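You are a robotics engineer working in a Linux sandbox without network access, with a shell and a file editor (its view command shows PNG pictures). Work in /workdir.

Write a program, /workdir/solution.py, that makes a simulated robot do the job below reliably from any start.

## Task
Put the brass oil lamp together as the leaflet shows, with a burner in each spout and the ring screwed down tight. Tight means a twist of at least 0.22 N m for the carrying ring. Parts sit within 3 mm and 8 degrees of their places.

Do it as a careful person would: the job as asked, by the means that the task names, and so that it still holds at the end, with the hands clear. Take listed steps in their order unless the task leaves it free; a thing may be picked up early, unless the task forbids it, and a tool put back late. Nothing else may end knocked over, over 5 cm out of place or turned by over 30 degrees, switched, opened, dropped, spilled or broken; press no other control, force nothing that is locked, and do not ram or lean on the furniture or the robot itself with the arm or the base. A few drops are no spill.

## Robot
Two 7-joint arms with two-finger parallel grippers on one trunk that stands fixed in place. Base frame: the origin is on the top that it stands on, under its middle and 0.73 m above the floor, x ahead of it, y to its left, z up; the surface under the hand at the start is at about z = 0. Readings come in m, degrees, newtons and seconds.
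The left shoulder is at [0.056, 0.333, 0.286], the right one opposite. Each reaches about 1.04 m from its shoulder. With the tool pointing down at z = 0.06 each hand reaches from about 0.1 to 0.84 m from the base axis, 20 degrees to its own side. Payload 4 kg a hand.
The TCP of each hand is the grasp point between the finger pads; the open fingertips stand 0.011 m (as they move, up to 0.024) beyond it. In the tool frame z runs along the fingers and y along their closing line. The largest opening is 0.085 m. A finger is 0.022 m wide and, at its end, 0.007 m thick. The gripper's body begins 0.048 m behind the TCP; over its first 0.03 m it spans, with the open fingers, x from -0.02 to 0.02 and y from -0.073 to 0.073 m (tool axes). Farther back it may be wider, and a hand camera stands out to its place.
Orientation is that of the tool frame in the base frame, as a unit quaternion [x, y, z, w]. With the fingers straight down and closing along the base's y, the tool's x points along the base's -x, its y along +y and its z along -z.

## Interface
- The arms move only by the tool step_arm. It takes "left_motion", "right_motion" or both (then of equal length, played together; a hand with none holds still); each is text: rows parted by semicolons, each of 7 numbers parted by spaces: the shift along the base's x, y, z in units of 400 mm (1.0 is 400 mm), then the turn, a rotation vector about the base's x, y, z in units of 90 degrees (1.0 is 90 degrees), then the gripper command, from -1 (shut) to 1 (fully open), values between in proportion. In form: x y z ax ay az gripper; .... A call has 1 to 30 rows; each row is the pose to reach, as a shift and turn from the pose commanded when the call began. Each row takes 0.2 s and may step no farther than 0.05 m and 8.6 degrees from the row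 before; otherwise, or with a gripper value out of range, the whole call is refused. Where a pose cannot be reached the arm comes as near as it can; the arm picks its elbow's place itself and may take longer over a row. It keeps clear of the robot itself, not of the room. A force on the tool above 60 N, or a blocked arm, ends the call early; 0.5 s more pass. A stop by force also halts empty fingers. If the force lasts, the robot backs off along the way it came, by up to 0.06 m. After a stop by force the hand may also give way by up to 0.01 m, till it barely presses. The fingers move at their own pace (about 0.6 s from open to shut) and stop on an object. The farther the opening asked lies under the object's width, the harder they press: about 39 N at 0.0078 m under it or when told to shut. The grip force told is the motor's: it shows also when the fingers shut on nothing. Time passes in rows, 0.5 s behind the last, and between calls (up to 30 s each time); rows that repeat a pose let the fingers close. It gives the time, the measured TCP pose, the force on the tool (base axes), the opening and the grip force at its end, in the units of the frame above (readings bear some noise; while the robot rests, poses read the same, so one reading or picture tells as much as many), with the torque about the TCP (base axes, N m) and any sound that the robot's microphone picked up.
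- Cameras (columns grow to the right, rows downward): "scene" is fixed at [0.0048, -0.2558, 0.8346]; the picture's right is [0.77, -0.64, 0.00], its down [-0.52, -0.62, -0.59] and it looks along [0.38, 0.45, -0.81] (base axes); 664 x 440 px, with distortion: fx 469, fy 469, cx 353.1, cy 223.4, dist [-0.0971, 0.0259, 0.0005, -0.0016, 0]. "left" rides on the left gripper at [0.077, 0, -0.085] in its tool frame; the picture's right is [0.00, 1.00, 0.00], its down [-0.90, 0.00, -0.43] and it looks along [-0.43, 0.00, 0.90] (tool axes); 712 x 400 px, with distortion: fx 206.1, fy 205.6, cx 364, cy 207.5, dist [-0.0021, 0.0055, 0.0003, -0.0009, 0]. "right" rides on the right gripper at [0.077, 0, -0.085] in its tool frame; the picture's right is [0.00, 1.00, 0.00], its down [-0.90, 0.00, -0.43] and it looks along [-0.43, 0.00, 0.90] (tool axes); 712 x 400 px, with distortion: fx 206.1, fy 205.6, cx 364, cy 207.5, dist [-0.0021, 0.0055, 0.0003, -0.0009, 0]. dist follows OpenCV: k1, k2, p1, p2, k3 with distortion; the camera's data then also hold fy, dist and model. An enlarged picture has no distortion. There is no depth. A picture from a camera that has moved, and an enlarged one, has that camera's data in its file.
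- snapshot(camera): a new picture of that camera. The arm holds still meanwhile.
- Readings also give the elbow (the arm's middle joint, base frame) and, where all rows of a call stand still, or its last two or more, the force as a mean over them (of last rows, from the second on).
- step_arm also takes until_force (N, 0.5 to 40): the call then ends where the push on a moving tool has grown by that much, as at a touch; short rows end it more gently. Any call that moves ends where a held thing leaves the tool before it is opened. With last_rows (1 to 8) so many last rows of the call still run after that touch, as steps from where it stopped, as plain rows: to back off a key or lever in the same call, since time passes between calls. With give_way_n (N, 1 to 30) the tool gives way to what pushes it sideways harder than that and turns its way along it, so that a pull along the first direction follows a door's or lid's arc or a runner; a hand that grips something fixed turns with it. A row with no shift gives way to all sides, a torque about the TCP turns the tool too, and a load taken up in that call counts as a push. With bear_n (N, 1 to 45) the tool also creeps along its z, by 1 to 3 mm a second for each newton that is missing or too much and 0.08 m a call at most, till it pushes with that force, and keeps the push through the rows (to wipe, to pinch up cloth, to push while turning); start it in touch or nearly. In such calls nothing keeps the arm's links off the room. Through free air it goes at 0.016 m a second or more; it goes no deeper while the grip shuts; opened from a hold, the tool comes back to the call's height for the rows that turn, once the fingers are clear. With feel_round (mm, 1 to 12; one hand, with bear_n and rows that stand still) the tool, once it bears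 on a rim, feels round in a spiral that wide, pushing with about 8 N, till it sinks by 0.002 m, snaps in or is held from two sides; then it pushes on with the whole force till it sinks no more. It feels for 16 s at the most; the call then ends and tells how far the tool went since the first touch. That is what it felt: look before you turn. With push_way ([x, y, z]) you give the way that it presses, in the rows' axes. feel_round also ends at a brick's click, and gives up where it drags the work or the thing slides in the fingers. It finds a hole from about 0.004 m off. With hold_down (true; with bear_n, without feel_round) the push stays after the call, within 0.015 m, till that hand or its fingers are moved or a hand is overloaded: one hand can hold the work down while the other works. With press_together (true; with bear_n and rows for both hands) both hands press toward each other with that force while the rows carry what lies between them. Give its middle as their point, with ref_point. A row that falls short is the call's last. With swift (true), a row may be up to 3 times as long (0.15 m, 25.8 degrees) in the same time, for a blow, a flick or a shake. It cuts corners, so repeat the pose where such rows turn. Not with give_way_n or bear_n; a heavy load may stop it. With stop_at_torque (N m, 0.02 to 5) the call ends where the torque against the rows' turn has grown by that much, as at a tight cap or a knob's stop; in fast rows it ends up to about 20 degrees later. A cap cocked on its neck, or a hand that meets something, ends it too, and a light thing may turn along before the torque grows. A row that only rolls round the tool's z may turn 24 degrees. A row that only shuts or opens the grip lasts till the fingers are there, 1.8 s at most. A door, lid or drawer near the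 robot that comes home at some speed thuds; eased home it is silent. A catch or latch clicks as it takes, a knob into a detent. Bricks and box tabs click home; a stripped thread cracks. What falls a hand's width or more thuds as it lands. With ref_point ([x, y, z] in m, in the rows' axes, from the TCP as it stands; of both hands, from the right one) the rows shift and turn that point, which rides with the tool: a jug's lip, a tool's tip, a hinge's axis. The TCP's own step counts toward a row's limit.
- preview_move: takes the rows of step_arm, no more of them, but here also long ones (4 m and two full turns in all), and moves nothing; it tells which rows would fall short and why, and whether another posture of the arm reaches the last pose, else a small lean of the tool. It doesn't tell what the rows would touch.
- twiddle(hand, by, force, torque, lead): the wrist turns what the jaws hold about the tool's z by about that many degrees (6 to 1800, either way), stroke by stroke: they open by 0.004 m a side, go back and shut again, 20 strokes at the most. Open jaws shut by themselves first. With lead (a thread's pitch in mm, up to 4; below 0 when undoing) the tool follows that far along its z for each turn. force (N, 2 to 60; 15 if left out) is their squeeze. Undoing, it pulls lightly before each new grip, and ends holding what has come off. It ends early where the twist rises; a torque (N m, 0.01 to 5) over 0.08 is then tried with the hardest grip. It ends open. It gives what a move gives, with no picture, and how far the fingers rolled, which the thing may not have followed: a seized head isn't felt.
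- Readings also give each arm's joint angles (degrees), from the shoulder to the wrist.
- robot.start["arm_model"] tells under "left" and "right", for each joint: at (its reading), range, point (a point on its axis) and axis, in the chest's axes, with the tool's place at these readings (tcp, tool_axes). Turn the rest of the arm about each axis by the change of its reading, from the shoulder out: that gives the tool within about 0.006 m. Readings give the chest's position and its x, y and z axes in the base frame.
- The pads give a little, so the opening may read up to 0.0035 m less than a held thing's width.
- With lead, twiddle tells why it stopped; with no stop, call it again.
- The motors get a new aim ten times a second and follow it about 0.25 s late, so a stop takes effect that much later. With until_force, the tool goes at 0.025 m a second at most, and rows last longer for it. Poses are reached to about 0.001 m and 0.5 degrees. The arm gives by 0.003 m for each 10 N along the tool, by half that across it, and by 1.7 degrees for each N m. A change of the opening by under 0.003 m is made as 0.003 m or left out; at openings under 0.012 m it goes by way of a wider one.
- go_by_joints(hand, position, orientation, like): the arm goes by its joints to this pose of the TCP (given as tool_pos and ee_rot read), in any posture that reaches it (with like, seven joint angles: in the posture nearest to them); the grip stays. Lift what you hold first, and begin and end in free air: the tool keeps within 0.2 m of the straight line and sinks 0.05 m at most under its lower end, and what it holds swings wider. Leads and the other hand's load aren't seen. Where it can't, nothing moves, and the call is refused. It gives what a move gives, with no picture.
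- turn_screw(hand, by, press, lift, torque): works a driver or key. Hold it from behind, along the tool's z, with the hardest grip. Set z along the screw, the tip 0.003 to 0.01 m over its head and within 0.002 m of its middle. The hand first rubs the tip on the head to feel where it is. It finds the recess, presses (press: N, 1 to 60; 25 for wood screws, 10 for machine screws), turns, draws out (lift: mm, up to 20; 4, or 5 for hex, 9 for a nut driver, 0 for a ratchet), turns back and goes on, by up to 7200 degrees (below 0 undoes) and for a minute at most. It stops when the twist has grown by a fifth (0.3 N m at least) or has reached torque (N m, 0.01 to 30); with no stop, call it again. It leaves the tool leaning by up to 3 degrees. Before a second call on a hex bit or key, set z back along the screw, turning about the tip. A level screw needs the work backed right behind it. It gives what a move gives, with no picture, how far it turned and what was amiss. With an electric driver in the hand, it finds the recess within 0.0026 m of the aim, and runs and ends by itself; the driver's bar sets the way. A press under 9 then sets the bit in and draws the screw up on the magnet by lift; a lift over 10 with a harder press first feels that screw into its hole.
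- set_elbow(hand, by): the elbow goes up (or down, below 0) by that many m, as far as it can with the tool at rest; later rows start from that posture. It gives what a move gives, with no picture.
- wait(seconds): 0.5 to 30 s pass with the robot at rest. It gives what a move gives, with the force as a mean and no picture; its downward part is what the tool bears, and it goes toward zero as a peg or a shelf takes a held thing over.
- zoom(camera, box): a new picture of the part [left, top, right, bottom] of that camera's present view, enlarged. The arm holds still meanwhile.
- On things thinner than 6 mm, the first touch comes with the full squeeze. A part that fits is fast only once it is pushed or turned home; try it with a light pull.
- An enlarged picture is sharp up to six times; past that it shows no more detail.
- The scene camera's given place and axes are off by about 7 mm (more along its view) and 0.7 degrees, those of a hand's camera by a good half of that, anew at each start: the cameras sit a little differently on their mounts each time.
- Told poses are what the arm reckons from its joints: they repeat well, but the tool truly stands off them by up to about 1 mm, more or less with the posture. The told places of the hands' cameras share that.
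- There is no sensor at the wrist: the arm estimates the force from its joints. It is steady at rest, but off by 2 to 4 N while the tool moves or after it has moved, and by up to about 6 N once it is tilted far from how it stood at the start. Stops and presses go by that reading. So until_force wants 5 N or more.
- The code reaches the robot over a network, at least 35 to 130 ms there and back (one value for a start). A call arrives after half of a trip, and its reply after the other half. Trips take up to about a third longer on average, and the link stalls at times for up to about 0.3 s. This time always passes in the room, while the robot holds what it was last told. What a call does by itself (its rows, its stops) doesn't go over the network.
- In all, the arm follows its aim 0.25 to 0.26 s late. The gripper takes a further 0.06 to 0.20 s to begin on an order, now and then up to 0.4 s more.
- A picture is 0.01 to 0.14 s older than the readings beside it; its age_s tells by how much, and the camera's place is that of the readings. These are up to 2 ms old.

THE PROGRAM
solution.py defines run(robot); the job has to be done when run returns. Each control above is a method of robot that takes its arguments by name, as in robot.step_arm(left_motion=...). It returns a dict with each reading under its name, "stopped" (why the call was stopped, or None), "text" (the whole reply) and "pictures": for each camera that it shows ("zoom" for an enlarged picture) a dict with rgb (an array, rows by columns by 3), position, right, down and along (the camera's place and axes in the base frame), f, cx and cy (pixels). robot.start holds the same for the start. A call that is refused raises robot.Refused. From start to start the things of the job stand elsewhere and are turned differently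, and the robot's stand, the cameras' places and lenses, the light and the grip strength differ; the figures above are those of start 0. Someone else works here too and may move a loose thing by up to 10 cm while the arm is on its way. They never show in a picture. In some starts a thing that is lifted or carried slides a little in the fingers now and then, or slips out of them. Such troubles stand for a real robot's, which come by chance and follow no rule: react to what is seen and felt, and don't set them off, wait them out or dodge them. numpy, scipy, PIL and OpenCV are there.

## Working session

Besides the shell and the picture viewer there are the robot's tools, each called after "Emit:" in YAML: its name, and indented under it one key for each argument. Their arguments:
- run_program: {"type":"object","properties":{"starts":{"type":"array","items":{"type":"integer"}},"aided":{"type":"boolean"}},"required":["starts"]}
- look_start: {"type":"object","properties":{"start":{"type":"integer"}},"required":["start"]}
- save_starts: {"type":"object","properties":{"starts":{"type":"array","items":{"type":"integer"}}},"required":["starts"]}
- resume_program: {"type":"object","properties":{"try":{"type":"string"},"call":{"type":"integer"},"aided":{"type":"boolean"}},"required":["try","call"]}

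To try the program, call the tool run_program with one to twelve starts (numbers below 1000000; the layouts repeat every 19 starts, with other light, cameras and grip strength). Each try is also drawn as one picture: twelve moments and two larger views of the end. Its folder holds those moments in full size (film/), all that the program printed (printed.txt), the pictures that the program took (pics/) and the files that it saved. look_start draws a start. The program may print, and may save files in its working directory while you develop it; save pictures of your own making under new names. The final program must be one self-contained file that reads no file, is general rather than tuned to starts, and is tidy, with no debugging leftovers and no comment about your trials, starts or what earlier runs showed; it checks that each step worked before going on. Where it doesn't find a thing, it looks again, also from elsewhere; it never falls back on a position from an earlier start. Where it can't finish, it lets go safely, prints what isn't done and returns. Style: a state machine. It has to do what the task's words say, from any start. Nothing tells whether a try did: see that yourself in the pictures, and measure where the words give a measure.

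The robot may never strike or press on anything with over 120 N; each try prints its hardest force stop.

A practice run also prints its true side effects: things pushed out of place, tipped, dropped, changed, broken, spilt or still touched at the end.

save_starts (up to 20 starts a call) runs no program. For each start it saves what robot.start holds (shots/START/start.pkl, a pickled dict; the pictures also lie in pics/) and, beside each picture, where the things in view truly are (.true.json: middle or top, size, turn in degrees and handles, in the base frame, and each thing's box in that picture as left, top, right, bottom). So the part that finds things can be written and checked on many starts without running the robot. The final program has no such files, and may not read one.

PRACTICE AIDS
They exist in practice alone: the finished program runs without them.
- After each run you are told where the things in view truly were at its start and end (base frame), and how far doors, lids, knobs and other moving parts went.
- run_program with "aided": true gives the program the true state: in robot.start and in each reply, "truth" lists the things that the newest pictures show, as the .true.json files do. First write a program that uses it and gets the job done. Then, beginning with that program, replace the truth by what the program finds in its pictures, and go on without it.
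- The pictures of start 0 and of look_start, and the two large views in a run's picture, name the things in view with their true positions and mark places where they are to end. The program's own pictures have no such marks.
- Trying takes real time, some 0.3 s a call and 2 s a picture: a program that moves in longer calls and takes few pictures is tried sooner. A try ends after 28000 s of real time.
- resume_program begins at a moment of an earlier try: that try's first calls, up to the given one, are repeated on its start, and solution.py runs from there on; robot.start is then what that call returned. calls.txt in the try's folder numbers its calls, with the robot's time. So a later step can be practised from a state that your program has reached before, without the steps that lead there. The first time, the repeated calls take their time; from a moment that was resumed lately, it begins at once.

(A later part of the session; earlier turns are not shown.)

```bash
cd /workdir; cat src/m7_job.py
```

```text
# ---------------------------------------------------------------- the job

TOUCH = 7.0
MOST_SLIDE = 15 * MM
PRELOAD, SINK = 1.5 * MM, 0.7 * MM
STAR = [np.eye(4)] + [pose(carry(turn("z", 153 * k), (reach * MM, 0, 0))) for k, reach in enumerate(np.linspace(2.3, 5, 12))]
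STROKES = [np.zeros(3), *through(STAR, line, 2.4 * MM)[:, :3, 3]]
MOST_TROUBLES = 14
EASY, HARD = 12, 28
RING_OPENING, RIM = 0.056, 7.6 * MM
PITCH = 1.25 * MM
FREE_TURN, MOST_TURN = 1380, 2900
TWIST = 0.34


class State(Enum):
    CLEAR, SURVEY, CHOOSE, PLAN, PICK, AIM, INSERT, RELEASE, TAKE_RING, SCREW, TIGHTEN, CHECK, RECOVER, SET_DOWN, GIVE_UP, DONE = range(16)


class Job:
    """The state machine.  Each state is the method of its name, which gives the next state or raises Trouble."""

    def __init__(self, robot):
        self.cell = Cell(robot)
        self.arm = self.part = self.move = None
        self.views = []
        self.onto_lamp = self.tight = False
        self.troubles, self.tries, self.detours, self.dead_ends = [], 0, 0, 0
        self.ring_turned, self.twists = 0.0, [0.0] * 3

    def run(self, state=State.CLEAR):
        while state is not State.DONE:
            TAG[0] = state.name; log("==", state.name); checkpoint(self, state)
            try:
                state = getattr(self, state.name.lower())()
            except (Trouble, self.cell.robot.Refused) as trouble:
                log("TROUBLE", trouble)
                self.troubles.append(f"{state.name.lower()}: {trouble}")
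                state = State.RECOVER if len(self.troubles) < MOST_TROUBLES else State.GIVE_UP
                if STOP: return

    @property
    def holding(self):
        return self.arm is not None and self.arm.held is not None

    @property
    def screwing(self):
        return self.onto_lamp and self.part.model is RING

    # ---- finding the next part and a way to move it

    def clear(self):
        self.cell.park_both()
        return State.SURVEY

    def survey(self):
        if self.holding:
            self.cell.find_lamp(self.arm)
            return State.AIM
        self.cell.survey()
        return State.CHOOSE

    def choose(self):
        """Takes the leaflet's next step; of the burners, the one that lies most awkwardly."""
        if not self.cell.unmounted():
            return State.CHECK if self.tight else State.TAKE_RING
        model = self.cell.unmounted()[0]
        parts = [body for body in self.cell.loose if body.model is model]
        if not parts:
            raise Trouble(f"no {model.name} is to be seen")
        self.part = max(parts, key=lambda body: tilt_of(body.pose) + 60 * len(self.troubles) * self.cell.rng.random())
        self.views = self.cell.inspect(self.part)
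        return State.PLAN

    def plan_move(self, part, holds, seats, limit, caution=1.0):
        return plan_move(part, holds, seats, self.cell.obstacles(self.part), self.cell.arms, limit, caution, self.cell.rng)

    def ways(self):
        """Holds and seats to try in turn: the lamp; a free spot, upright; lying handily for the next grip; lying anyhow."""
        cell, part = self.cell, self.part
        holds, tilt = HOLDS[part.model], tilt_of(part.pose)
        yield [SCREW_HOLD] if part.model is RING else holds, cell.seats(part.model, part)
        upright = cell.table_seats(part, 0)
        yield holds, upright
        lying = cell.table_seats(part, tilt if tilt < 135 else 90)
        onward = [seat.pose for seat in cell.seats(part.model, part)]
        if part.model is RING:
            onward = [end for seat in upright[:1] for end in seat.spun(np.array([0, 60, 120]))]
        backward = [plan for end in onward if (plan := self.plan_move(Body(part.model, end), holds, lying, EASY))]
        yield holds, [Seat(plan.seat.pose, folds=1) for plan in sorted(backward, key=lambda plan: plan.cost)[:2]]
        yield holds, lying

    def best_way(self, caution, limit):
        """Takes the first way that is easy, or else the least hard.  Detours count for more the more there have been."""
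        self.move = None
        for k, (holds, seats) in enumerate(self.ways()):
            detour = 5 * (k + 2 * self.detours) if self.move else 0
            move = self.plan_move(self.part, holds, seats, limit - detour, caution) if limit > detour else None
            if move:
                self.move, self.onto_lamp, limit = move, k == 0, move.cost
            if limit < EASY:
                break
        return self.move

    def plan(self):
        """For a part that lies hemmed in, the margins are narrowed; after a dead end, the fingers may graze things."""
        attempts = [(1, HARD), (0.55, HARD), (0.3, HARD + 20 * min(self.dead_ends, 2))]
        if not any(self.best_way(*attempt) for attempt in attempts):
            self.dead_ends += 1
            raise Trouble(f"no way to grip the {self.part.model.name}")
        log("plan", self.part.model.name, self.onto_lamp, self.move.hand, "%.1f" % self.move.cost, self.move.seat.pose[:3, 3] * 1e3, round(tilt_of(self.move.seat.pose)))
        return State.PICK

    # ---- moving it

    def pick(self):
        cell, part, width = self.cell, self.part, self.move.width
        arm = self.arm = cell.use(self.move.hand)
        arm.set_opening(width + 2 * self.move.play)

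        def behind(distance):
            return part.pose @ self.move.grip @ pose((0, 0, -distance))

        try:
            arm.travel(behind(STAND_OFF), [behind(0), shifted(behind(0), UP * LIFT[part.model])])
        except NoRoute:
            log("   no route")
            arm.setbacks.append(behind(0))
            return State.PLAN
        for nearer in (0.03, 0.012):
            self.views.append(arm.look(part.middle, part.model.radius + 0.008))
            cell.follow_part(part, self.views)
            if misfit(part, Body(part.model, self.move.origin)) > 3 * MM:
                return State.PLAN
            arm.move(behind(nearer))
        self.reach_round(behind(0))
        log("   at grip", fmt(inverse(behind(0)) @ arm.tool), arm.reading("contact_force"))
        arm.set_opening(0)
        log("   shut", arm.width, arm.reading("gripper_force"), arm.reading("contact_force"), fmt(inverse(behind(0)) @ arm.tool))
        if not -5 * MM < arm.width - width < 4 * MM:
            raise Trouble(f"the fingers did not get round the {part.model.name}")
        cell.loose.remove(part)
        cell.handled.add(part.model)
        arm.held, arm.held_width, self.tries = Body(part.model, inverse(self.move.grip)), arm.width, 0
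        start = arm.tool
        arm.follow([shifted(start, UP * LIFT[part.model] * share) for share in (0.06, 0.15, 0.3, 0.5, 0.75, 0.9, 1, 1, 1)])
        if not self.holds_well():
            self.lay_down()
            raise Trouble(f"the {part.model.name} did not sit well in the fingers")
        return State.AIM

    def reach_round(self, grip):
        """Slides the open fingers round the part; a little higher where they graze something."""
        arm = self.arm
        for raised in (0, 2 * MM, 4 * MM):
            goal = shifted(grip, UP * raised)
            if not arm.follow([*line(arm.tool, goal, 2.5 * MM), goal], until_force=TOUCH):
                return
            nearly = apart(arm.tool, goal)[0] < 2.5 * MM
            arm.move(shifted(arm.tool, UP * 1.5 * MM))
            if nearly:
                return
        raise Trouble(f"the fingers met something on their way to the {self.part.model.name}")

    def see_load(self):
        """Measures how the part sits between the fingers; tells whether it could be made out."""
        arm, load = self.arm, self.arm.load
        view = arm.look(load.middle, load.model.radius + 0.008, 0.01 * MM)
        view.blockers.pop()
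        pinch = pose(carry(load.pose, self.move.pinch), arm.tool[:3, :3])
        seen, agrees = fit_load(view, load, pinch, self.cell.rng)
        log("   in hand", load.model.name, "%.2f" % agrees, fmt(inverse(pinch) @ seen.pose @ inverse(load.pose) @ pinch), arm.width)
        if agrees > LOST:
            arm.held.pose = inverse(arm.tool) @ seen.pose
        return agrees > LOST

    def holds_well(self):
        """Whether the part shows between the fingers, not far from where they took it."""
        pinch, planned = self.move.pinch, inverse(self.move.grip)
        return self.see_load() and np.linalg.norm(carry(self.arm.held.pose, pinch) - carry(planned, pinch)) < MOST_SLIDE

    def tool_above_seat(self, height):
        return shifted(self.move.seat.pose @ inverse(self.arm.held.pose), UP * height)

    def height(self):
        """How high the held part is above its seat."""
        return self.arm.load.pose[2, 3] - self.move.seat.pose[2, 3]

    def sighting_poses(self, hover, feature):
        """Poses beside the hover pose from which the camera sees the feature past the load, in the order to visit."""
        arm, spot = self.arm, feature.mean(0)
        offsets = np.array([(x, y, z) for x in np.linspace(-0.1, 0.1, 9) for y in np.linspace(-0.1, 0.1, 9) for z in (0, 0.03)])
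        stands = np.array([shifted(hover, offset) for offset in offsets])
        ways = unit((stands @ LENS)[:, :3, 3] - spot)
        costs = (10 * np.array([1 - arm.share_seen(stand, feature) for stand in stands]) + 20 * np.linalg.norm(offsets, axis=1)
                 + np.minimum(strain_along(arm.hand, stands[:, None]).min(1), 30) - 2 * np.linalg.norm(ways[:, :2], axis=1))
        balls, obstacles, chosen = arm.balls(), arm.obstacles(), [hover]
        least = min(clearance(hover[None], balls, obstacles)[0] - 2 * MM, 0.012)
        for _ in range(2):
            costs += 6 * ramp(ways @ unit((chosen[0] @ LENS)[:3, 3] - spot), 0.75, 1)
            chosen.insert(0, next(stand for stand in stands[np.argsort(costs)] if all(
                clearance(line(other, stand, 0.01), balls, obstacles).min() > least for other in chosen)))
        return chosen

    def open_seats(self):
        """Seats to try in turn for the held part: those on the lamp; or the planned spot if it is still free, then others."""
        cell, model, spot = self.cell, self.part.model, self.move.seat
        if not self.onto_lamp:
            if min(body.distance(carry(spot.pose, model.sparse)).min() for body in cell.things()) > 0.01:
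                yield [spot]
            yield cell.table_seats(self.part, tilt_of(spot.pose))
        elif model is cell.unmounted()[0]:
            yield cell.seats(model)

    def hover_pose(self):
        return self.tool_above_seat(self.move.seat.entry + self.move.seat.hover)

    def carry_to(self, seats):
        """Carries the part above the best seat that it can get to; tells whether it did."""
        arm = self.cell.use(self.arm.hand)
        for seat, cost in ranked_seats(arm, seats, self.cell.obstacles(), -130 if self.screwing else None):
            log("   seat cost %.1f" % cost, seat.pose[:3, 3] * 1e3)
            if cost < HARD + 5:
                self.move.seat = seat
                with suppress(NoRoute):
                    arm.travel(self.hover_pose(), [self.tool_above_seat(0)])
                    return True
        return False

    def aim(self):
        """Carries the part above its seat, and measures the lamp and the part from there."""
        self.tries += 1
        if self.tries > 5 or not any(self.carry_to(seats) for seats in self.open_seats()):
            return State.SET_DOWN
        cell, arm, seat = self.cell, self.arm, self.move.seat
        hover = self.hover_pose()
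        if self.onto_lamp:
            target, views = cell.mounted[0] if self.part.model is BURNER else cell.foot, []
            mouth = seat.pose[:3, 3] + UP * seat.entry
            feature = carry(target.pose, target.model.sparse)
            feature = feature[np.linalg.norm(feature - mouth, axis=1) < 0.018]
            for stand in self.sighting_poses(hover, mouth + (feature - mouth) * 1.5 + UP * 2 * MM):
                arm.move(stand)
                views.append(arm.look(mouth - UP * 0.02, 0.06))
            seat.pose = cell.follow_lamp(target, views, mouth) @ seat.pose
        if not self.holds_well():
            return State.SET_DOWN
        length, angle = apart(hover, self.hover_pose())
        return State.INSERT if length < 8 * MM and angle < 6 else State.AIM

    def lower(self, height, step):
        """Goes straight down until the part is that high above its seat or touches."""
        if self.height() > height + MM:
            self.arm.slide(shifted(self.arm.tool, UP * (height - self.height())), step, until_force=TOUCH)
            log("   lower", "%.1f -> %.1f" % (height * 1e3, self.height() * 1e3), (self.arm.load.pose - self.move.seat.pose)[:2, 3] * 1e3, self.arm.reading("contact_force"), self.arm.reading("ft_torque"))

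    def wiggle(self):
        """Presses a caught part down lightly and strokes it to and fro, ever wider; gives the stroke at which it sank."""
        arm, start = self.arm, self.arm.load.pose
        aim, spun = UP * PRELOAD, 0
        for stroke, spot in enumerate(STROKES):
            spin = 3 * (-1) ** stroke * bool(stroke)
            arm.nudge(spot - aim, spin - spun)
            aim, spun, moved = spot, spin, (arm.load.pose - start)[:3, 3]
            if moved[2] < -SINK:
                log("      wiggle", stroke, moved * 1e3, arm.reading("contact_force"))
                arm.nudge((moved - aim) * (0.7, 0.7, 0), -spun)
                return stroke
        log("      wiggle failed")
        arm.nudge(UP * PRELOAD - aim, -spun)
        return None

    def note_slide(self, slid):
        """A touch has shown that the part hangs that much lower in the fingers than was thought."""
        self.arm.held.pose = inverse(self.arm.tool) @ shifted(self.arm.load.pose, -UP * slid)

    def feed(self, height, step, enough):
        """Lowers the part towards the height, freeing it where it catches; tells whether it got low enough.

        A part that catches above its guide's entry has slid down in the fingers by that much.
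        """
        arm, entry = self.arm, self.move.seat.entry
        for _ in range(4):
            self.lower(height, step)
            before = arm.load.pose
            if self.height() > enough and self.see_load() and self.height() > entry - 4 * MM:
                if np.linalg.norm((arm.load.pose - before)[:2, 3]) > 2 * MM or tilt_of(arm.load.pose) > 3:
                    break
            if self.height() < enough:
                return True
            slid, stroke = self.height() - entry, self.wiggle()
            if slid > MM and stroke != 0:
                self.note_slide(slid)
            if stroke is None:
                break
        return False

    def slide_down_rod(self):
        """Over the rod's tip, over its shoulder and nearly home, where the part is brought into line."""
        seat = self.move.seat
        shoulder = seat.entry - THREAD_LENGTH
        stages = (shoulder + 3 * MM, 2 * MM), (shoulder - 7 * MM, 1.5 * MM), (10 * MM, 4 * MM)
        if not all(self.feed(height, step, height + 3 * MM) for height, step in stages):
            return False
        if self.see_load() and seat.folds:
            self.arm.nudge(np.zeros(3), (yaw_of(seat.pose) - yaw_of(self.arm.load.pose) + 45) % 90 - 45)
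        return True

    def set_on_thread(self):
        """Feels for the rod's tip with the ring's rim; tells whether the ring then went down over it as far as it should."""
        arm, entry = self.arm, self.move.seat.entry
        arm.move(self.tool_above_seat(entry + 5 * MM) @ pose((0, RIM, 0)))
        self.lower(entry - 9 * MM, 0.8 * MM)
        if self.height() < entry - 7.5 * MM:
            return False
        log("   gauge %.1f" % ((self.height() - entry) * 1e3))
        self.note_slide(self.height() - entry)
        arm.move(shifted(arm.tool, UP * 3 * MM))
        arm.home_in(self.tool_above_seat(entry + 3 * MM))
        for _ in range(3):
            self.lower(entry - 12 * MM, 0.8 * MM)
            if self.height() < entry - 3.5 * MM or self.wiggle() is None:
                break
        return entry - 10 * MM < self.height() < entry - 3.5 * MM

    def insert(self):
        """Lowers the part until it rests on its seat.  If it sticks, or meets nothing, it is aimed anew."""
        arm, entry = self.arm, self.move.seat.entry
        if self.screwing:
            rests = self.set_on_thread()
        else:
            arm.home_in(self.tool_above_seat(entry + 4 * MM))
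            if not self.onto_lamp:
                rests = self.feed(-9 * MM, 1.2 * MM, 12 * MM) and self.height() > -7 * MM
            elif self.part.model is BURNER:
                rests = self.feed(-6 * MM, 0.8 * MM, entry + (self.tries - 4.5) * MM) and self.height() > -4 * MM
            else:
                rests = self.slide_down_rod() and self.feed(-6 * MM, 0.8 * MM, 13 * MM)
        if rests:
            return self.start_thread() if self.screwing else State.RELEASE
        arm.slide(shifted(arm.tool, UP * (entry + self.move.seat.hover - self.height())), 5 * MM)
        return State.AIM

    def let_go(self):
        arm = self.arm
        self.part.pose, arm.held = arm.load.pose, None
        arm.set_opening(arm.width + 2 * RELEASE)
        arm.back_out(0.06)

    def release(self):
        cell, arm, part = self.cell, self.arm, self.part
        self.let_go()
        part.pose = self.move.seat.pose
        self.detours = 0 if self.onto_lamp else self.detours + 1
        self.move, arm.setbacks = None, []
        if not self.onto_lamp:
            cell.loose.append(part)
            return State.CHOOSE
        cell.mounted.append(part)
        count = len(cell.mounted)
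        cell.read_lamp(arm)
        if len(cell.mounted) < count:
            raise Trouble(f"the {part.model.name}, or another part, does not sit right")
        return State.CHOOSE

    # ---- the ring

    def start_thread(self):
        """The ring rests on the rod's thread.  From now on it counts as part of the lamp."""
        felt, seat = self.arm.load.pose, self.move.seat.pose
        place = (*(felt + seat)[:2, 3] / 2, min(felt[2, 3], seat[2, 3] + 6 * MM))
        self.part.pose, self.arm.held = pose(place) @ turn("z", yaw_of(felt)), None
        self.cell.mounted.append(self.part)
        self.move, self.ring_turned = None, 0.0
        return State.SCREW

    def ring_grips(self):
        (ring,) = self.cell.on_lamp(RING)
        return ring.pose @ SCREW_HOLD.grips(np.zeros(2), np.arange(2), np.full(2, 13 * MM), np.zeros(2))

    def take_ring(self):
        """Grips the ring again where it sits on the rod."""
        (ring,) = self.cell.on_lamp(RING)
        arm = self.arm = self.cell.use_for(ring)
        arm.set_opening(RING_OPENING)
        flip = strain_along(arm.hand, self.ring_grips()[:, None]).min(1).argmin()
        arm.travel(shifted(self.ring_grips()[flip], UP * 0.05))
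        self.cell.follow_lamp(ring, [arm.look(ring.middle, 0.05)], ring.middle, SEAT_SLACK)
        if arm.slide(self.ring_grips()[flip], 3 * MM, until_force=TOUCH):
            raise Trouble("the fingers did not get round the ring")
        self.grip_ring()
        self.ring_turned = min(self.ring_turned, FREE_TURN)
        return State.TIGHTEN

    def grip_ring(self):
        self.arm.set_opening(0)
        log("   regrip", self.arm.reading("contact_force"))
        if abs(self.arm.width - SCREW_HOLD.width * MM) > 3 * MM:
            raise Trouble("the fingers did not get round the ring")

    def regrip_ring(self):
        """Takes the ring anew, squarely; half a turn farther back if the wrist allows."""
        arm = self.arm
        arm.set_opening(RING_OPENING)
        if arm.wrist > 20:
            arm.follow([arm.tool @ turn("z", -angle) for angle in np.linspace(20, 180, 9)])
        grip = min(self.ring_grips(), key=lambda grip: apart(grip, arm.tool)[1])
        arm.slide(grip)
        arm.move(grip)
        log("   before", self.arm.reading("contact_force"))
        self.grip_ring()

    def turn_ring(self, by, step, **guards):
        """Turns the ring clockwise about its axis."""
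        arm, start, (ring,) = self.arm, self.arm.tool, self.cell.on_lamp(RING)
        axis = pose(ring.pose[:3, 3])
        angles = np.linspace(0, by, int(by / step) + 2)[1:]
        stopped = arm.follow([*axis @ turns("z", -angles) @ inverse(axis) @ start], **guards)
        turned = (yaw_of(start) - yaw_of(arm.tool) + 30) % 360 - 30
        self.ring_turned += turned
        sunk = min(PITCH * turned / 360, self.cell.height_over_seat(ring))
        ring.pose = shifted(ring.pose, -UP * sunk) @ turn("z", -turned)
        log("   turned %.0f  total %.0f z %.1f wrist %.0f" % (turned, self.ring_turned, arm.tool[2, 3] * 1e3, arm.wrist), arm.reading("contact_force"), arm.reading("ft_torque"), arm.width)
        return stopped

    @property
    def nearly_home(self):
        return -20 < self.ring_turned - FREE_TURN < 200

    def screw(self):
        """One quick stroke; the first is short, and the last ends before the ring is home.

        Pressing on the ring keeps the foot from turning along.
        """
        arm, free = self.arm, FREE_TURN - self.ring_turned
        if self.ring_turned > MOST_TURN:
            raise Trouble("the ring does not draw down")
        if self.ring_turned or arm.wrist > 60:
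            self.regrip_ring()
        if self.nearly_home:
            return State.TIGHTEN
        most = 70 if not self.ring_turned else free if 0 < free < 200 else 200
        if self.turn_ring(min(max(130 - arm.wrist, 30), most), 7, bear_n=12, stop_at_torque=0.3):
            return State.TIGHTEN
        self.twists.append(arm.reading("ft_torque")[2])
        return State.SCREW

    def tighten(self):
        """Goes on in small steps and reads the twist at rest after each.  A ring that comes home at speed shakes the burners out."""
        arm, twists = self.arm, []
        arm.follow([arm.tool] * 8, bear_n=19)
        while arm.wrist < 160:
            if self.turn_ring(3, 2) not in (None, FELL_SHORT):
                raise Trouble("the ring cannot be turned any farther")
            twists.append(arm.reading("ft_torque")[2])
            rise = np.subtract(twists[-2:], np.median((self.twists + twists[:-5])[-25:]))
            log("      rise", rise)
            if len(twists) > 1 and min(rise) > TWIST:
                arm.set_opening(RING_OPENING)
                arm.back_out(0.07)
                self.tight = True
                return State.CHECK
            if len(twists) > 8 and max(rise) < 0.15 and not self.nearly_home:
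                break
        self.twists += twists[:-5]
        return State.SCREW

    def check(self):
        cell = self.cell
        cell.read_lamp(cell.active)
        if self.faults():
            raise Trouble("; ".join(self.faults()))
        cell.park_both()
        return State.DONE

    def faults(self):
        """What is not done, as far as is known."""
        cell = self.cell
        faults = [f"a {model.name} is not on the lamp" for model in cell.unmounted()]
        faults += ["the shade holder is not in line with the spouts" for shade in cell.on_lamp(SHADE) if not cell.in_line(shade, 7)]
        faults += ["the ring is not screwed down tight" for ring in cell.on_lamp(RING)
                   if not self.tight or cell.height_over_seat(ring) > 2.5 * MM]
        return faults

    # ---- when something went wrong

    def draw_back(self):
        """Takes the hand at work away from the table."""
        arm = self.cell.active
        if arm.held is None and arm.tool[2, 3] < 0.3:
            if arm.opening == 0:
                arm.set_opening(arm.width + 2 * RELEASE)
            arm.back_out(0.05)
        arm.rise(HIGH - 0.03)

    def lay_down(self):
        """Lowers the held part where it is, and lets go."""
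        self.arm.slide(shifted(self.arm.tool, -UP * (self.arm.load.lowest + 0.03)), 2 * MM, until_force=TOUCH)
        self.let_go()

    def put_down(self):
        """Lays the held part on a free spot of the table."""
        self.onto_lamp = False
        seats = [seat for tilt in (tilt_of(self.part.pose), 0) for seat in self.cell.table_seats(self.part, tilt)]
        self.carry_to([replace(seat, hover=0.04) for seat in seats])
        self.lay_down()

    def recover(self):
        if self.cell.active is None:
            return State.CLEAR
        if self.move and not self.holding:
            self.cell.arms[self.move.hand].setbacks += [end @ self.move.grip for end in (self.move.origin, self.move.seat.pose)]
            self.move = None
        self.draw_back()
        return State.SURVEY

    def set_down(self):
        self.put_down()
        raise Trouble(f"the {self.part.model.name} had to be put down")

    def give_up(self):
        steps = [self.draw_back] * bool(self.cell.active) + [self.put_down] * self.holding + [self.cell.park_both]
        for step in steps:
            with suppress(Trouble, self.cell.robot.Refused):
                step()
        print("Not done: " + "; ".join(self.faults() or ["the last check"]) + f". Last trouble, in {self.troubles[-1]}.")
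        return State.DONE
```

```bash
cd /workdir; cat src/m4_arms.py
```

```text
# ---------------------------------------------------------------- the robot's reach and shape

UPPER_ARM, FOREARM, WRIST = 0.4208, 0.3143, 0.3095
SHOULDERS = {"left": np.array([0.06, 0.333, 0.286]), "right": np.array([0.06, -0.333, 0.286])}
JOINT_SIGNS = {"left": np.array([-1, 1, 1, 1, 1, 1, 1]), "right": np.array([1, 1, -1, 1, -1, 1, -1])}
JOINT_LIMITS = np.array([175, 126, 175, 145, 175, 117, 175])
SWIVELS = np.arange(-50, 51, 10) + 0.01
FLANGE = np.diag([-1.0, -1.0, 1.0])
LENS = pose((0.077, 0, -0.085), [[0, -0.9018, -0.4321], [1, 0, 0], [0, -0.4321, 0.9018]])
PICTURE_SIZE, PICTURE_CENTRE, PICTURE_FOCUS = np.array([712, 400]), np.array([364, 207]), 206
WIDEST = 0.085
HIGH = 0.42
SETTLE = 3
LONG_STEP, CARRY_STEP, ROW_TURN = 0.047, 0.028, 8.2
FELL_SHORT = "out of reach"


class Trouble(Exception):
    """A step did not work out; the job has to look again and try anew."""


class NoRoute(Trouble):
    """There is no free way to a pose."""


class Dropped(Trouble):
    """The hand has lost what it held."""


def pointing(heading, lean=0.0, roll=0.0):
    """Tool that points down, leaning towards the heading; with no roll its camera trails behind."""
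    return turn("z", heading) @ turn("y", 180 - lean) @ turn("z", roll)


def linkage(hand, joints):
    """For each row of joint angles: the tool's pose, the joints' places, and how the tool moves with each joint."""
    angles = (np.radians(joints) * JOINT_SIGNS[hand]).T[..., None]
    x, y, z = np.broadcast_to(np.eye(3)[:, None], (3, len(joints), 3))
    place, hinges, places = np.broadcast_to(SHOULDERS[hand], x.shape), [], []
    for k, (cos, sin) in enumerate(zip(np.cos(angles), np.sin(angles))):
        hinges.append((y if k % 2 else z) * JOINT_SIGNS[hand][k])
        places.append(place)
        if k % 2:
            z, x = cos * z + sin * x, cos * x - sin * z
            place = place + (UPPER_ARM, FOREARM, WRIST)[k // 2] * z
        else:
            x, y = cos * x + sin * y, cos * y - sin * x
    tools, hinges, places = np.tile(np.eye(4), (len(joints), 1, 1)), np.stack(hinges, 1), np.stack(places, 1)
    tools[:, :3] = np.stack([-x, -y, z, place], -1)
    return tools, places, np.concatenate([np.cross(hinges, place[:, None] - places), hinges], -1)


def track(hand, joints, paths):
    """Joint angles along each path, which the arm follows by the least motion of its joints; nan where it falls short."""
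    joints, trail = np.broadcast_to(joints, (len(paths), 7)), []
    for aims in np.swapaxes(paths, 0, 1):
        for _ in range(2):
            tools, _, slopes = linkage(hand, joints)
            miss = np.c_[(aims - tools)[:, :3, 3], np.cross(tools[:, :3, :3], aims[:, :3, :3], axis=1).sum(2) / 2]
            step = slopes @ np.linalg.solve(np.swapaxes(slopes, 1, 2) @ slopes + 1e-4 * np.eye(6), miss[..., None])
            joints = np.clip(joints + np.degrees(step[..., 0]), -JOINT_LIMITS, JOINT_LIMITS)
        trail.append(np.where(np.abs(miss).max(1, keepdims=True) < 0.02, joints, np.nan))
    return np.stack(trail, 1)


def spare_travel(joints):
    return np.minimum((JOINT_LIMITS - np.abs(joints)).min(-1), joints[..., 3] - 12)


def awkwardness(joints):
    """Cost of a posture: the elbow off to one side, the shoulder twisted, a joint near its end, the wrist straight."""
    aside, spare = np.sin(np.radians(joints[..., 1:3])).prod(-1), spare_travel(joints)
    strain = ((aside / 0.55) ** 2 + 3 * ramp(np.abs(joints[..., [0, 2]]).max(-1), 75, 150)
              + 4 * ramp(spare, 25, 5) ** 2 + ramp(np.abs(joints[..., 5]), 25, 0))
    return np.where(spare > 4, strain, np.inf)


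def ball_joint(axes, flip):
    return (np.arctan2(axes[..., 1, 2] * flip, axes[..., 0, 2] * flip), np.arccos(np.clip(axes[..., 2, 2], -1, 1)) * flip,
            np.arctan2(axes[..., 2, 1] * flip, -axes[..., 2, 0] * flip))


def postures(hand, tools):
    """Joint angles for each tool pose, over elbow swivels and both wrist flips, and how awkward each is."""
    span = (tools[:, :3, 3] - WRIST * tools[:, :3, 2] - SHOULDERS[hand])[:, None]
    length = np.linalg.norm(span, axis=-1, keepdims=True)
    way = span / length
    raised = unit(UP - way[..., 2:] * way)
    ahead = np.clip((UPPER_ARM ** 2 - FOREARM ** 2 + length ** 2) / (2 * length), 0, UPPER_ARM - 1e-6)
    swivel = np.radians(SWIVELS)[:, None]
    elbow = ahead * way + np.sqrt(UPPER_ARM ** 2 - ahead ** 2) * (np.cos(swivel) * raised + np.sin(swivel) * np.cross(way, raised))
    hinge = unit(np.cross(elbow, span))
    upper, lower = (np.stack([np.cross(hinge, z), hinge, z], -1) for z in (unit(elbow), unit(span - elbow)))
    shoulder = ball_joint(upper, np.where(upper[..., 2, 0] <= 0, 1, -1))
    bend = np.arccos(np.clip((upper[..., 2] * lower[..., 2]).sum(-1), -1, 1))
    wrist = np.swapaxes(lower, -1, -2) @ tools[:, None, :3, :3] @ FLANGE
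    joints = np.concatenate([np.stack([*shoulder, bend, *ball_joint(wrist, flip)], -1) for flip in (1, -1)], 1)
    joints = np.degrees(joints) * JOINT_SIGNS[hand]
    return joints, awkwardness(joints) + np.tile(SWIVELS / 100, 2) ** 2


def strain_along(hand, tools):
    """Awkwardness of holding one kind of posture through the poses along the last axis of tools."""
    joints, strain = postures(hand, tools.reshape(-1, 4, 4))
    joints, strain = joints.reshape(*tools.shape[:-2], -1, 7), strain.reshape(*tools.shape[:-2], -1)
    wraps = (np.abs(np.diff(joints[..., 4:], axis=-3)) > 120).any(-1).any(-2)
    return np.where(wraps, np.inf, strain.max(-2))


def filled(x, y, z, radius):
    """Balls (middle and radius) that fill a box."""
    lines = [np.linspace(low + radius, high - radius, int(np.ceil((high - low) / radius / 1.8 - 0.12)))
             if high - low > 2 * radius else [(low + high) / 2] for low, high in (x, y, z)]
    return np.stack(np.meshgrid(*lines, radius), -1).reshape(-1, 4)


def strung(start, end, half, radius):
    """Balls that fill a link of the gripper between two points (y, z), half wide along x."""
    count = int(np.linalg.norm(np.subtract(end, start)) / radius / 1.2) + 2
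    return np.concatenate([filled((-half, half), (y, y), (z, z), radius) for y, z in np.linspace(start, end, count)])


def fingertip(width):
    """How far the fingers reach beyond the TCP at this opening."""
    return np.sqrt(0.057 ** 2 - (width / 2 - 0.0052) ** 2) - 0.0321


@cache
def gripper_balls(width):
    half, tip = width / 2 / MM, fingertip(width) / MM
    pivot, knuckle = np.array([half + 8, tip - 44]), np.array([57 + half / 8, -64 - half * 0.56])
    finger = np.concatenate([
        filled((-11, 11), (half, half + 6.5), (tip - 37, tip), 3.25),
        [(x, half + y, tip - 1, 1) for x in (-10, -5, 0, 5, 10) for y in (1, 5.5)],
        filled((-11, 11), (half + 6.5, half + 13.5), (tip - 39, tip - 7), 3.5),
        strung((13, -76), pivot, 20, 7), strung(pivot, pivot + (17, -5), 14, 7), strung(pivot + (17, -5), knuckle, 14, 8)])
    body = [filled((-20, 20), (-24, 24), (-80, -48), 8), filled((-30, 30), (-50, 50), (-104, -74), 13),
            filled((-56, -30), (-17, 17), (-122, -82), 12), filled((68, 98), (-15, 15), (-116, -84), 12),
            filled((30, 80), (-13, 13), (-134, -102), 13), filled((25, 80), (-47, 47), (-180, -136), 17),
            filled((0, 0), (0, 0), (-200, -80), 41), filled((0, 0), (0, 0), (-365, -130), 52)]
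    return np.concatenate([finger, finger * (1, -1, 1, 1), *body]) * MM


def balls_of(body):
    """The body's surface as balls of no size, in the frame that its pose is given in."""
    return np.insert(carry(body.pose, body.model.sparse), 3, 0, axis=1)


def clearance(tools, balls, bodies, far=0.03):
    """For each tool pose, how far the balls stay from the table and the bodies (up to far)."""
    points = balls[:, :3] @ np.swapaxes(tools[:, :3, :3], 1, 2) + tools[:, None, :3, 3]
    radii = np.broadcast_to(balls[:, 3], points.shape[:2])
    gaps = np.minimum(points[..., 2] - radii, far)
    box = np.array([points.min((0, 1)), points.max((0, 1))]) + np.array([[-1], [1]]) * (far + balls[:, 3].max())
    for body in bodies:
        if np.linalg.norm(body.middle - body.middle.clip(*box)) > body.model.radius:
            continue
        near = np.nonzero(np.square(points - body.middle).sum(-1) < np.square(body.model.radius + far + radii))
        if len(near[0]):
            gaps[near] = np.minimum(gaps[near], body.distance(points[near]) - radii[near])
    return gaps.min(1)


def between(start, goal, count):
    """So many poses on the straight way to the goal, without the start."""
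    shares = np.linspace(0, 1, count + 1)[1:, None]
    whole = Rotation.from_matrix(goal[:3, :3] @ start[:3, :3].T).as_rotvec()
    tools = np.tile(start, (count, 1, 1))
    tools[:, :3, :3] = Rotation.from_rotvec(shares * whole).as_matrix() @ start[:3, :3]
    tools[:, :3, 3] += shares * (goal - start)[:3, 3]
    return tools


def line(start, goal, step):
    """The same, at most a step or a row's turn apart."""
    length, angle = apart(start, goal)
    return between(start, goal, int(max(length / step, angle / ROW_TURN)) + 1)


def through(corners, stretch, spacing):
    """The stretches (line or between) from each corner to the next."""
    return np.concatenate([stretch(a, b, spacing) for a, b in zip(corners, corners[1:])])


def paced(tools, step):
    """Picks from closely spaced poses as few as the limits for one row allow."""
    rows, last = [], tools[0]
    for before, tool in zip(tools, tools[1:]):
        length, angle = apart(last, tool)
        if length > step or angle > ROW_TURN:
            rows.append(before)
            last = before
    return rows + [tools[-1]]


def righted(tool, level):
    """The pose raised to that level, leaning less and less."""
    upright = Rotation.from_matrix(least_turn(tool[:3, 2], -UP)).as_rotvec()
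    return np.array([pose((*tool[:2, 3], level), Rotation.from_rotvec(share * upright).as_matrix() @ tool[:3, :3])
                     for share in np.linspace(0, 1, 5)])


def lifted(hand, tool, level):
    """The pose raised to that level; it leans less where the arm would strain otherwise."""
    tools = righted(tool, level)
    strain = strain_along(hand, np.stack(np.broadcast_arrays(tools, tool), 1)).min(1)
    return tools[np.argmin(np.minimum(strain, 30) + np.arange(5) / 2)]


def crossings(hand, first, last, count=100):
    """Ways between two poses, straight or bowed outwards: rolling either way round, or as the wrist's joints turn."""
    leans = [Rotation.from_matrix(least_turn(-UP, end[:3, 2])) for end in (first, last)]
    yaws = [yaw_of(lean.inv().as_matrix() @ end[:3, :3]) for lean, end in zip(leans, (first, last))]
    leaning, roll = np.linspace(leans[0].as_rotvec(), leans[1].as_rotvec(), count), (yaws[1] - yaws[0]) % 360
    midway = np.sin(np.linspace(0, np.pi, count))[:, None]
    turnings = [Rotation.from_rotvec(leaning * (1 - droop * midway)).as_matrix()
                @ (turns("z", yaws[0] + np.linspace(0, by, count)) @ pointing(180))[:, :3, :3]
                for by in (roll, roll - 360) for droop in (0, 0.8)]
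    leaving, arriving = postures(hand, np.array([first, last]))[0][:, len(SWIVELS) // 2::len(SWIVELS)]
    turnings += [linkage(hand, np.linspace(a, b, count))[0][:, :3, :3] for a in leaving for b in arriving]
    ways = np.tile(np.eye(4), (2, len(turnings), count, 1, 1))
    ways[..., :3, :3], ways[..., :3, 3] = turnings, np.linspace(first[:3, 3], last[:3, 3], count)
    ways[1, ..., :3, 3] += midway * (0.1, 0, 0)
    return ways.reshape(-1, count, 4, 4)


@dataclass
class Route:
    """Rows up and across, rows down to the goal, and how awkward the arm's posture is from there on."""
    across: list
    down: list
    strain: float


class Router:
    """Plans one arm's way, with what it holds, past everything that is known."""

    def __init__(self, arm):
        self.hand, self.joints, self.start = arm.hand, arm.reading("joint angles"), arm.tool
        self.balls, self.bodies, self.things = arm.balls(), arm.obstacles(), arm.cell.things()
        self.shunned = arm.cell.round_the_lamp()
        self.step = CARRY_STEP if arm.held else LONG_STEP

    def least_gap(self, end):
        return clearance(end[None], self.balls, self.bodies, 6 * MM)[0] - 1.5 * MM

    def is_free(self, corners):
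        """Whether the way through the corners comes no nearer to anything than it begins."""
        return clearance(through(corners, line, 8 * MM), self.balls, self.bodies).min() > self.least_gap(corners[0])

    def way_up(self, end):
        """The nearest pose at, behind or beside the end from which the way up is free; None if there is none."""
        ways = [-end[:3, 2], *turns("z", range(0, 360, 45))[:, :3, 0]]
        vias = [end] + [shifted(end, way * length) for length in (0.02, 0.045, 0.08) for way in ways]
        return next((via for via in vias if self.is_free([end, via, pose((*via[:2, 3], max(via[2, 3], HIGH)), via[:3, :3])])), None)

    def judge(self, joints, paths, working):
        """For each path: the joints' travel, the strain on the way and over its last poses, and the joint angles."""
        trails = track(self.hand, joints, paths)
        steps = np.abs(np.diff(trails, axis=1)).max(2)
        risks = 6 * ramp(steps.max(1), 10, 30) + 9 * ramp(spare_travel(trails[:, 20:]).min(1), 10, 0)
        strains = np.where(np.isnan(risks), np.inf, risks + awkwardness(trails[:, -working:]).max(1))
        return np.nansum(steps, axis=1) / 150, strains, trails

    def keeps_clear(self, across, trail, least):
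        """Whether the tool on its way across, and the forearm all the way, keep their distance."""
        away = np.linalg.norm(across[:, None, :3, 3] - across[[0, -1], :3, 3], axis=2).min(1)
        joints = linkage(self.hand, trail[20::4])[1]
        forearm = np.insert(np.linspace(joints[:, 3], joints[:, 5], 7).reshape(-1, 3), 3, 0.05, axis=1)
        return (clearance(np.eye(4)[None], forearm, self.things)[0] > 0
                and (clearance(across, self.balls, self.bodies) > np.minimum(least + 0.3 * away, 0.025)).all()
                and clearance(across, self.balls, self.shunned).min() > -0.01)

    def by_rows(self, goal, via, onward):
        """The best route that comes down to the goal by way of via, as low as is safe; None if there is none."""
        out = self.way_up(self.start)
        shut_in, out = out is None, self.start if out is None else out
        lowest = max(out[2, 3], via[2, 3])
        legs = [([self.start] * 3, [goal] * 3)] + [
            ([self.start, out, lifted(self.hand, out, level)], [lifted(self.hand, via, level), via, goal])
            for level in np.arange(lowest, max(lowest, HIGH) + 0.03, 0.04)]
        options = [(up, across, down) for up, down in legs
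                   if clearance(np.array([up[-1], down[0]]), self.balls, self.shunned).min() > 0
                   for across in crossings(self.hand, up[-1], down[0])]
        if not options:
            return None
        work = through([goal, goal, *onward], between, 4)
        paths = np.array([np.concatenate([through(up, between, 10), across, through(down, between, 10), work])
< truncated lines 291-294 >
...elf.least_gap(self.start), self.least_gap(goal))
        for k in np.argsort(costs)[:np.isfinite(costs).sum()]:
            up, across, down = options[k]
            if self.keeps_clear(across[::3], trails[k], least) and (shut_in or self.is_free(up)) and self.is_free(down[::-1]):
                self.expected = trails[k, -len(work)]
                rows = paced(np.concatenate([up[1:2], line(up[1], up[2], 8 * MM), across]), self.step)
                aside = [] if up[1] is self.start else [*line(self.start, out, 0.02), out]
                return Route(aside + rows, self.descent(*down), strains[k])
        return None

    def ascent(self, level):
        """Rows up to that level: round whatever hangs over the hand, and turning or drawing in where the arm has to."""
        via = self.way_up(self.start)
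        via = self.start if via is None else via
        inward = unit((SHOULDERS[self.hand] + (0.33, 0, 0) - via[:3, 3]) * (1, 1, 0))
        tops = [pose(top[:3, 3] + inward * drawn) @ turn("z", yaw) @ pose(axes=top[:3, :3])
                for top in righted(via, level)[::2] for yaw in (0, -45, 45, -90, 90) for drawn in (0, 0.08, 0.16)]
        legs = [[self.start, via, shifted(via, UP * share * (level - via[2, 3])), top] for share in (0.01, 0.5) for top in tops]
        efforts, strains, _ = self.judge(self.joints, np.array([through(leg, between, 12) for leg in legs]), 1)
        costs = 3 * efforts + np.minimum(strains, 1000)
        leg = next((legs[k] for k in np.argsort(costs) if self.is_free(legs[k][1:])), legs[0])
        return [*line(self.start, via, 0.02), *paced([via, *through(leg[1:], line, 8 * MM)], self.step)]

    def descent(self, top, via, goal):
        rows = list(line(top, via, min(self.step, 0.04))) if top[2, 3] > via[2, 3] + 5 * MM else []
        return rows if via is goal else [*rows, via, *line(via, goal, 0.02)]

    def from_above(self, goal, via, onward):
        """A pose high above the goal, the posture there that leads down best, and the strain that this leads to."""
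        top, work = lifted(self.hand, via, max(via[2, 3], HIGH)), through([goal, goal, *onward], between, 4)
        (joints,), (strains,) = postures(self.hand, top[None])
        path = np.concatenate([through([top, via, goal], between, 20), work])
        efforts, ends, _ = self.judge(joints, np.broadcast_to(path, (len(joints), *path.shape)), len(work))
        costs = efforts + ends + 0.3 * strains + np.abs(joints - self.joints).max(1) / 300
        return top, joints[costs.argmin()], ends[costs.argmin()]


class Hand:
    """The gripper and what it holds, as they block the view of the hand's own camera."""

    def __init__(self, tool, width):
        balls = gripper_balls(width)
        balls = balls[balls[:, 2] > -0.07]
        self.middles, self.radii = carry(tool, balls[:, :3]), balls[:, 3] + 1.3 * MM

    def hides(self, points, eye):
        sight, middles = points - eye, self.middles - eye
        length = np.linalg.norm(sight, axis=1, keepdims=True)
        along = sight / length @ middles.T
        return ((np.square(middles).sum(1) - along ** 2 < self.radii ** 2) & (along < length + self.radii)).any(1)


class Arm:
    """One arm with its gripper and camera."""

    def __init__(self, cell, hand):
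        self.cell, self.hand = cell, hand
        self.side = 1 if hand == "left" else -1
        self.opening = WIDEST
        self.held, self.held_width = None, 0.0
        self.mount, self.cast, self.calibrated = np.eye(4), None, False
        self.bias = np.zeros(3)
        self.setbacks = []

    def reading(self, name):
        return np.array(self.cell.readings[f"{self.hand}_{name}"])

    @property
    def tool(self):
        return pose(self.reading("tool_pos") + self.bias, Rotation.from_quat(self.reading("ee_rot")).as_matrix())

    @property
    def width(self):
        return float(self.reading("width"))

    @property
    def load(self):
        """The held part where it is now."""
        return Body(self.held.model, self.tool @ self.held.pose)

    def balls(self):
        own = gripper_balls(self.width)
        return own if self.held is None else np.concatenate([own, balls_of(self.held)])

    def limbs(self):
        tool = self.tool
        joints = [SHOULDERS[self.hand], self.reading("elbow"), carry(tool, -WRIST * UP), tool[:3, 3]]
        return [Body(LIMB, pose(a, least_turn(UP, b - a))) for a, b in zip(joints, joints[1:])]

    def obstacles(self):
        return self.cell.obstacles() + [limb for arm in self.cell.arms.values() if arm is not self for limb in arm.limbs()]

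    def reluctance(self, tools):
        """Cost of working at these poses: with the idle arm, far across the table, or where it went wrong before."""
        places = tools[..., :3, 3]
        span = np.linalg.norm((places - SHOULDERS[self.hand])[..., :2], axis=-1)
        costs = 0.75 * (self is not self.cell.active) + 8 * ramp(-self.side * places[..., 1], 0.1, 0.35) + 20 * ramp(span, 0.58, 0.68)
        for tool in self.setbacks:
            alike = (tools * tool)[..., :3, :3].sum((-1, -2))
            costs = costs + 6 * ramp(alike, 1.5, 2.7) * ramp(np.linalg.norm(places - tool[:3, 3], axis=-1), 0.06, 0.03)
        return costs

    def follow(self, tools, **guards):
        """Plays the poses as rows; tells why they ended early, if they did."""
        grip, tools = 2 * self.opening / WIDEST - 1, through([self.tool, *tools], line, LONG_STEP + MM)
        for first in range(0, len(tools), 30):
            start, part = self.tool, tools[first:first + 30]
            rows = [[*(tool - start)[:3, 3] / 0.4,
                     *Rotation.from_matrix(tool[:3, :3] @ start[:3, :3].T).as_rotvec(degrees=True) / 90, grip]
                    for tool in part]
            text = "; ".join(" ".join(f"{value:.5f}" for value in row) for row in rows)
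            stopped = self.cell.call("step_arm", **{f"{self.hand}_motion": text}, **guards)["stopped"]
            if stopped: log("   stopped:", "touch" if "as much as was asked" in stopped else stopped, self.tool[:3, 3] * 1e3, self.reading("contact_force"), self.width)
            if self.held is not None and ("left the tool" in (stopped or "") or self.width < 0.5 * self.held_width - 2 * MM):
                self.held = None
                raise Dropped(f"a part slipped out of the {self.hand} hand")
            length, angle = apart(self.tool, part[-1])
            if stopped or angle > 3 or (length > 4 * MM and "bear_n" not in guards):
                return stopped or FELL_SHORT
        return None

    def slide(self, goal, step=0.02, **guards):
        return self.follow(line(self.tool, goal, step), **guards)

    def move(self, goal, step=0.02):
        """Goes straight through free air and comes to rest."""
        stopped = self.follow([*line(self.tool, goal, step), *[goal] * SETTLE])
        if stopped:
            raise Trouble(f"the {self.hand} arm did not arrive: {stopped}")

    def home_in(self, goal):
        """Like move, and again while that leaves it off to one side."""
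        for _ in range(3):
            self.move(goal, 0.01)
            if np.linalg.norm((self.tool - goal)[:2, 3]) < 0.3 * MM:
                break

    def nudge(self, shift, spin):
        """Shifts the commanded pose, and turns it about the vertical through the held part."""
        axis = pose(self.load.pose[:3, 3])
        self.follow(between(self.tool, shifted(axis @ turn("z", spin) @ inverse(axis) @ self.tool, shift), 2))

    def back_out(self, distance):
        start = self.tool
        self.follow([start @ pose((0, 0, -distance * share)) for share in (0.05, 0.13, 0.27, 0.47, 0.7, 0.9, 1, 1, 1, 1)])

    @property
    def wrist(self):
        """The last joint's angle about the tool's z."""
        return self.reading("joint angles")[6] * JOINT_SIGNS[self.hand][6]

    def set_opening(self, opening):
        self.opening = float(np.clip(opening, 0, WIDEST))
        self.follow([self.tool] * 2)

    def rise(self, level=HIGH):
        if self.tool[2, 3] < level - 0.01:
            self.follow(Router(self).ascent(level))

    def jump(self, goal, like):
        """Goes by the joints, high above everything, into the given posture."""
        self.rise()
        log("  jump", self.hand, self.reading("joint angles"), like)
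        if self.tool[2, 3] > HIGH - 0.05:
            with logged(self.cell.robot.Refused):
                self.cell.call("go_by_joints", hand=self.hand, position=goal[:3, 3].tolist(), like=like.tolist(),
                               orientation=Rotation.from_matrix(goal[:3, :3]).as_quat().tolist())

    def route_to(self, goal, onward, afresh):
        """Plans the way.  Where rows alone lead to a bad posture, or with afresh, the arm takes a better one first."""
        router = Router(self)
        via = router.way_up(goal)
        if via is None:
            raise NoRoute(f"no free way down for the {self.hand} arm")
        route = None if afresh else router.by_rows(goal, via, onward)
        excess = (route.strain if route else np.inf) - (5 if self.held else 0.8 if len(onward) else 2)
        if excess > 0:
            top, like, strain = router.from_above(goal, via, onward)
            if strain < excess and router.is_free([goal, via, top]):
                self.jump(top, like)
                router = Router(self)
                route = router.by_rows(goal, via, onward)
        if route is None:
            raise NoRoute(f"no free route for the {self.hand} arm")
        self.expected = router.expected
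        return route

    def travel(self, goal, onward=()):
        """Goes to the goal, in a posture that suits the poses that come after it, and looks before it goes down."""
        for afresh in (False, True):
            route = self.route_to(goal, onward, afresh)
            stopped = self.follow(route.across + ([] if route.down else [goal] * SETTLE))
            if route.down and not stopped:
                self.cell.check_surroundings(self, goal)
                stopped = self.follow(route.down + [goal] * SETTLE)
            log("  travel", self.hand, len(route.across), len(route.down), "%.1f" % route.strain, self.reading("joint angles").round(), "miss %.0f" % np.abs(self.expected - self.reading("joint angles")).max(), stopped)
            if stopped != FELL_SHORT:
                break
        if stopped:
            raise Trouble(f"the {self.hand} arm did not arrive: {stopped}")

    def travel_to_any(self, goals, costs):
        """Goes to the cheapest and easiest of these poses that is free."""
        joints, strain = postures(self.hand, goals)
        costs = costs + (strain + np.abs(joints - self.reading("joint angles"))[..., 3:].sum(-1) / 80).min(1)
        balls, obstacles = self.balls(), self.obstacles()
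        for k in np.argsort(costs)[:np.isfinite(costs).sum()]:
            if clearance(goals[k][None], balls, obstacles)[0] > 0.02:
                with suppress(NoRoute):
                    return self.travel(goals[k])
        raise NoRoute(f"no free pose for the {self.hand} arm")

    def _zoom(self, box):
        return self.cell.call("zoom", camera=self.hand, box=[int(side) for side in box])["pictures"]["zoom"]

    def _view(self, picture, doubt):
        record(self, picture)
        self.cast = self.cast or table_hue(picture["rgb"])
        view = View(picture, self.mount, self.cast, doubt)
        view.tool, view.blockers = self.tool, [Hand(self.tool, self.width)] + ([self.load] if self.held else [])
        return view

    def learn_bias(self, views):
        """Finds the constant by which the tool's readings differ from where its camera says it is."""
        slopes = np.concatenate([np.c_[np.eye(3), view.tool[:3, :3]] for view in views])
        misses = np.concatenate([(view.told - view.tool @ LENS)[:3, 3] for view in views])
        self.bias = self.bias + np.linalg.lstsq(slopes, misses, rcond=0.05)[0][:3]

    def share_seen(self, tool, points):
        """How many of the points the camera would see with the tool at that pose."""
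        camera = tool @ LENS
        local = carry(inverse(camera), points)
        seen = (np.abs(local[:, :2]) * PICTURE_FOCUS < local[:, 2:] * 0.4 * PICTURE_SIZE).all(1)
        for blocker in (Hand(tool, self.width), Body(self.held.model, tool @ self.held.pose), *self.cell.lamp()):
            if seen.any():
                seen[seen] = ~blocker.hides(points[seen], camera[:3, 3])
        return seen.mean()

    def look(self, point, radius, doubt=0.2 * MM):
        """Enlarged picture of what lies within the radius of the point."""
        local = carry(inverse(self.tool @ LENS @ self.mount), point)
        depth = max(local[2], 0.02)
        half = np.clip(PICTURE_FOCUS * radius * np.linalg.norm(local) / depth ** 2, 30, 198) * np.array([1.78, 1])
        middle = np.clip(PICTURE_CENTRE + PICTURE_FOCUS * local[:2] / depth, half, PICTURE_SIZE - half)
        return self._view(self._zoom([*middle - half, *middle + half]), doubt)

    def glance(self):
        """The camera's whole picture."""
        return self._view(self._zoom([0, 0, *PICTURE_SIZE]), 2 * MM)

    def panorama(self):
        """What the camera sees ahead of the fingers, enlarged nearly three times."""
        tiles = [self._zoom((left, top, left + 242, top + 136)) for left in (125, 361) for top in (0, 130)]
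        whole = dict(tiles[0], rgb=np.zeros((776, 1400, 3), np.uint8))
        for tile in tiles:
            ratio = whole["f"] / tile["f"]
            warp = np.array([[ratio, 0, whole["cx"] - ratio * tile["cx"]], [0, ratio, whole["cy"] - ratio * tile["cy"]]])
            cv2.warpAffine(tile["rgb"], warp, (1400, 776), whole["rgb"], cv2.INTER_LINEAR, cv2.BORDER_TRANSPARENT)
        return self._view(whole, 1.2 * MM)

    def look_anew(self, body, earlier=()):
        """Close view of the body, from another direction than the earlier views."""
        distance = 0.16 + 1.3 * body.model.radius
        sights = unit(np.array([(side, -0.3, 1) for side in (-0.42, 0, 0.42)]))
        goals = np.array([pose(body.middle) @ pointing(heading, lean, roll) @ pose(-carry(LENS, sight * distance))
                          for heading in range(0, 360, 30) for lean, roll in ((0, 0), (25, 0), (25, 180), (45, 0))
                          for sight in sights])
        eyes, points = (goals @ LENS)[:, :3, 3], carry(body.pose, body.model.sparse)
        hidden = [np.any([other.hides(eyes, point) for other in self.cell.obstacles(body)], axis=0)
                  for point in points[::1 + len(points) // 12]]
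        alike = sum(ramp(unit(eyes - body.middle) @ unit(view.eye - body.middle), 0.75, 0.99) for view in earlier)
        costs = 2 * ramp(-goals[:, 2, 2], 0.9, 0.7) + 7 * alike + 15 * np.mean(hidden, axis=0)
        self.travel_to_any(goals, costs + self.cell.rng.random(len(goals)))
        return self.look(body.middle, body.model.radius + 0.012, 0.4 * MM)
```

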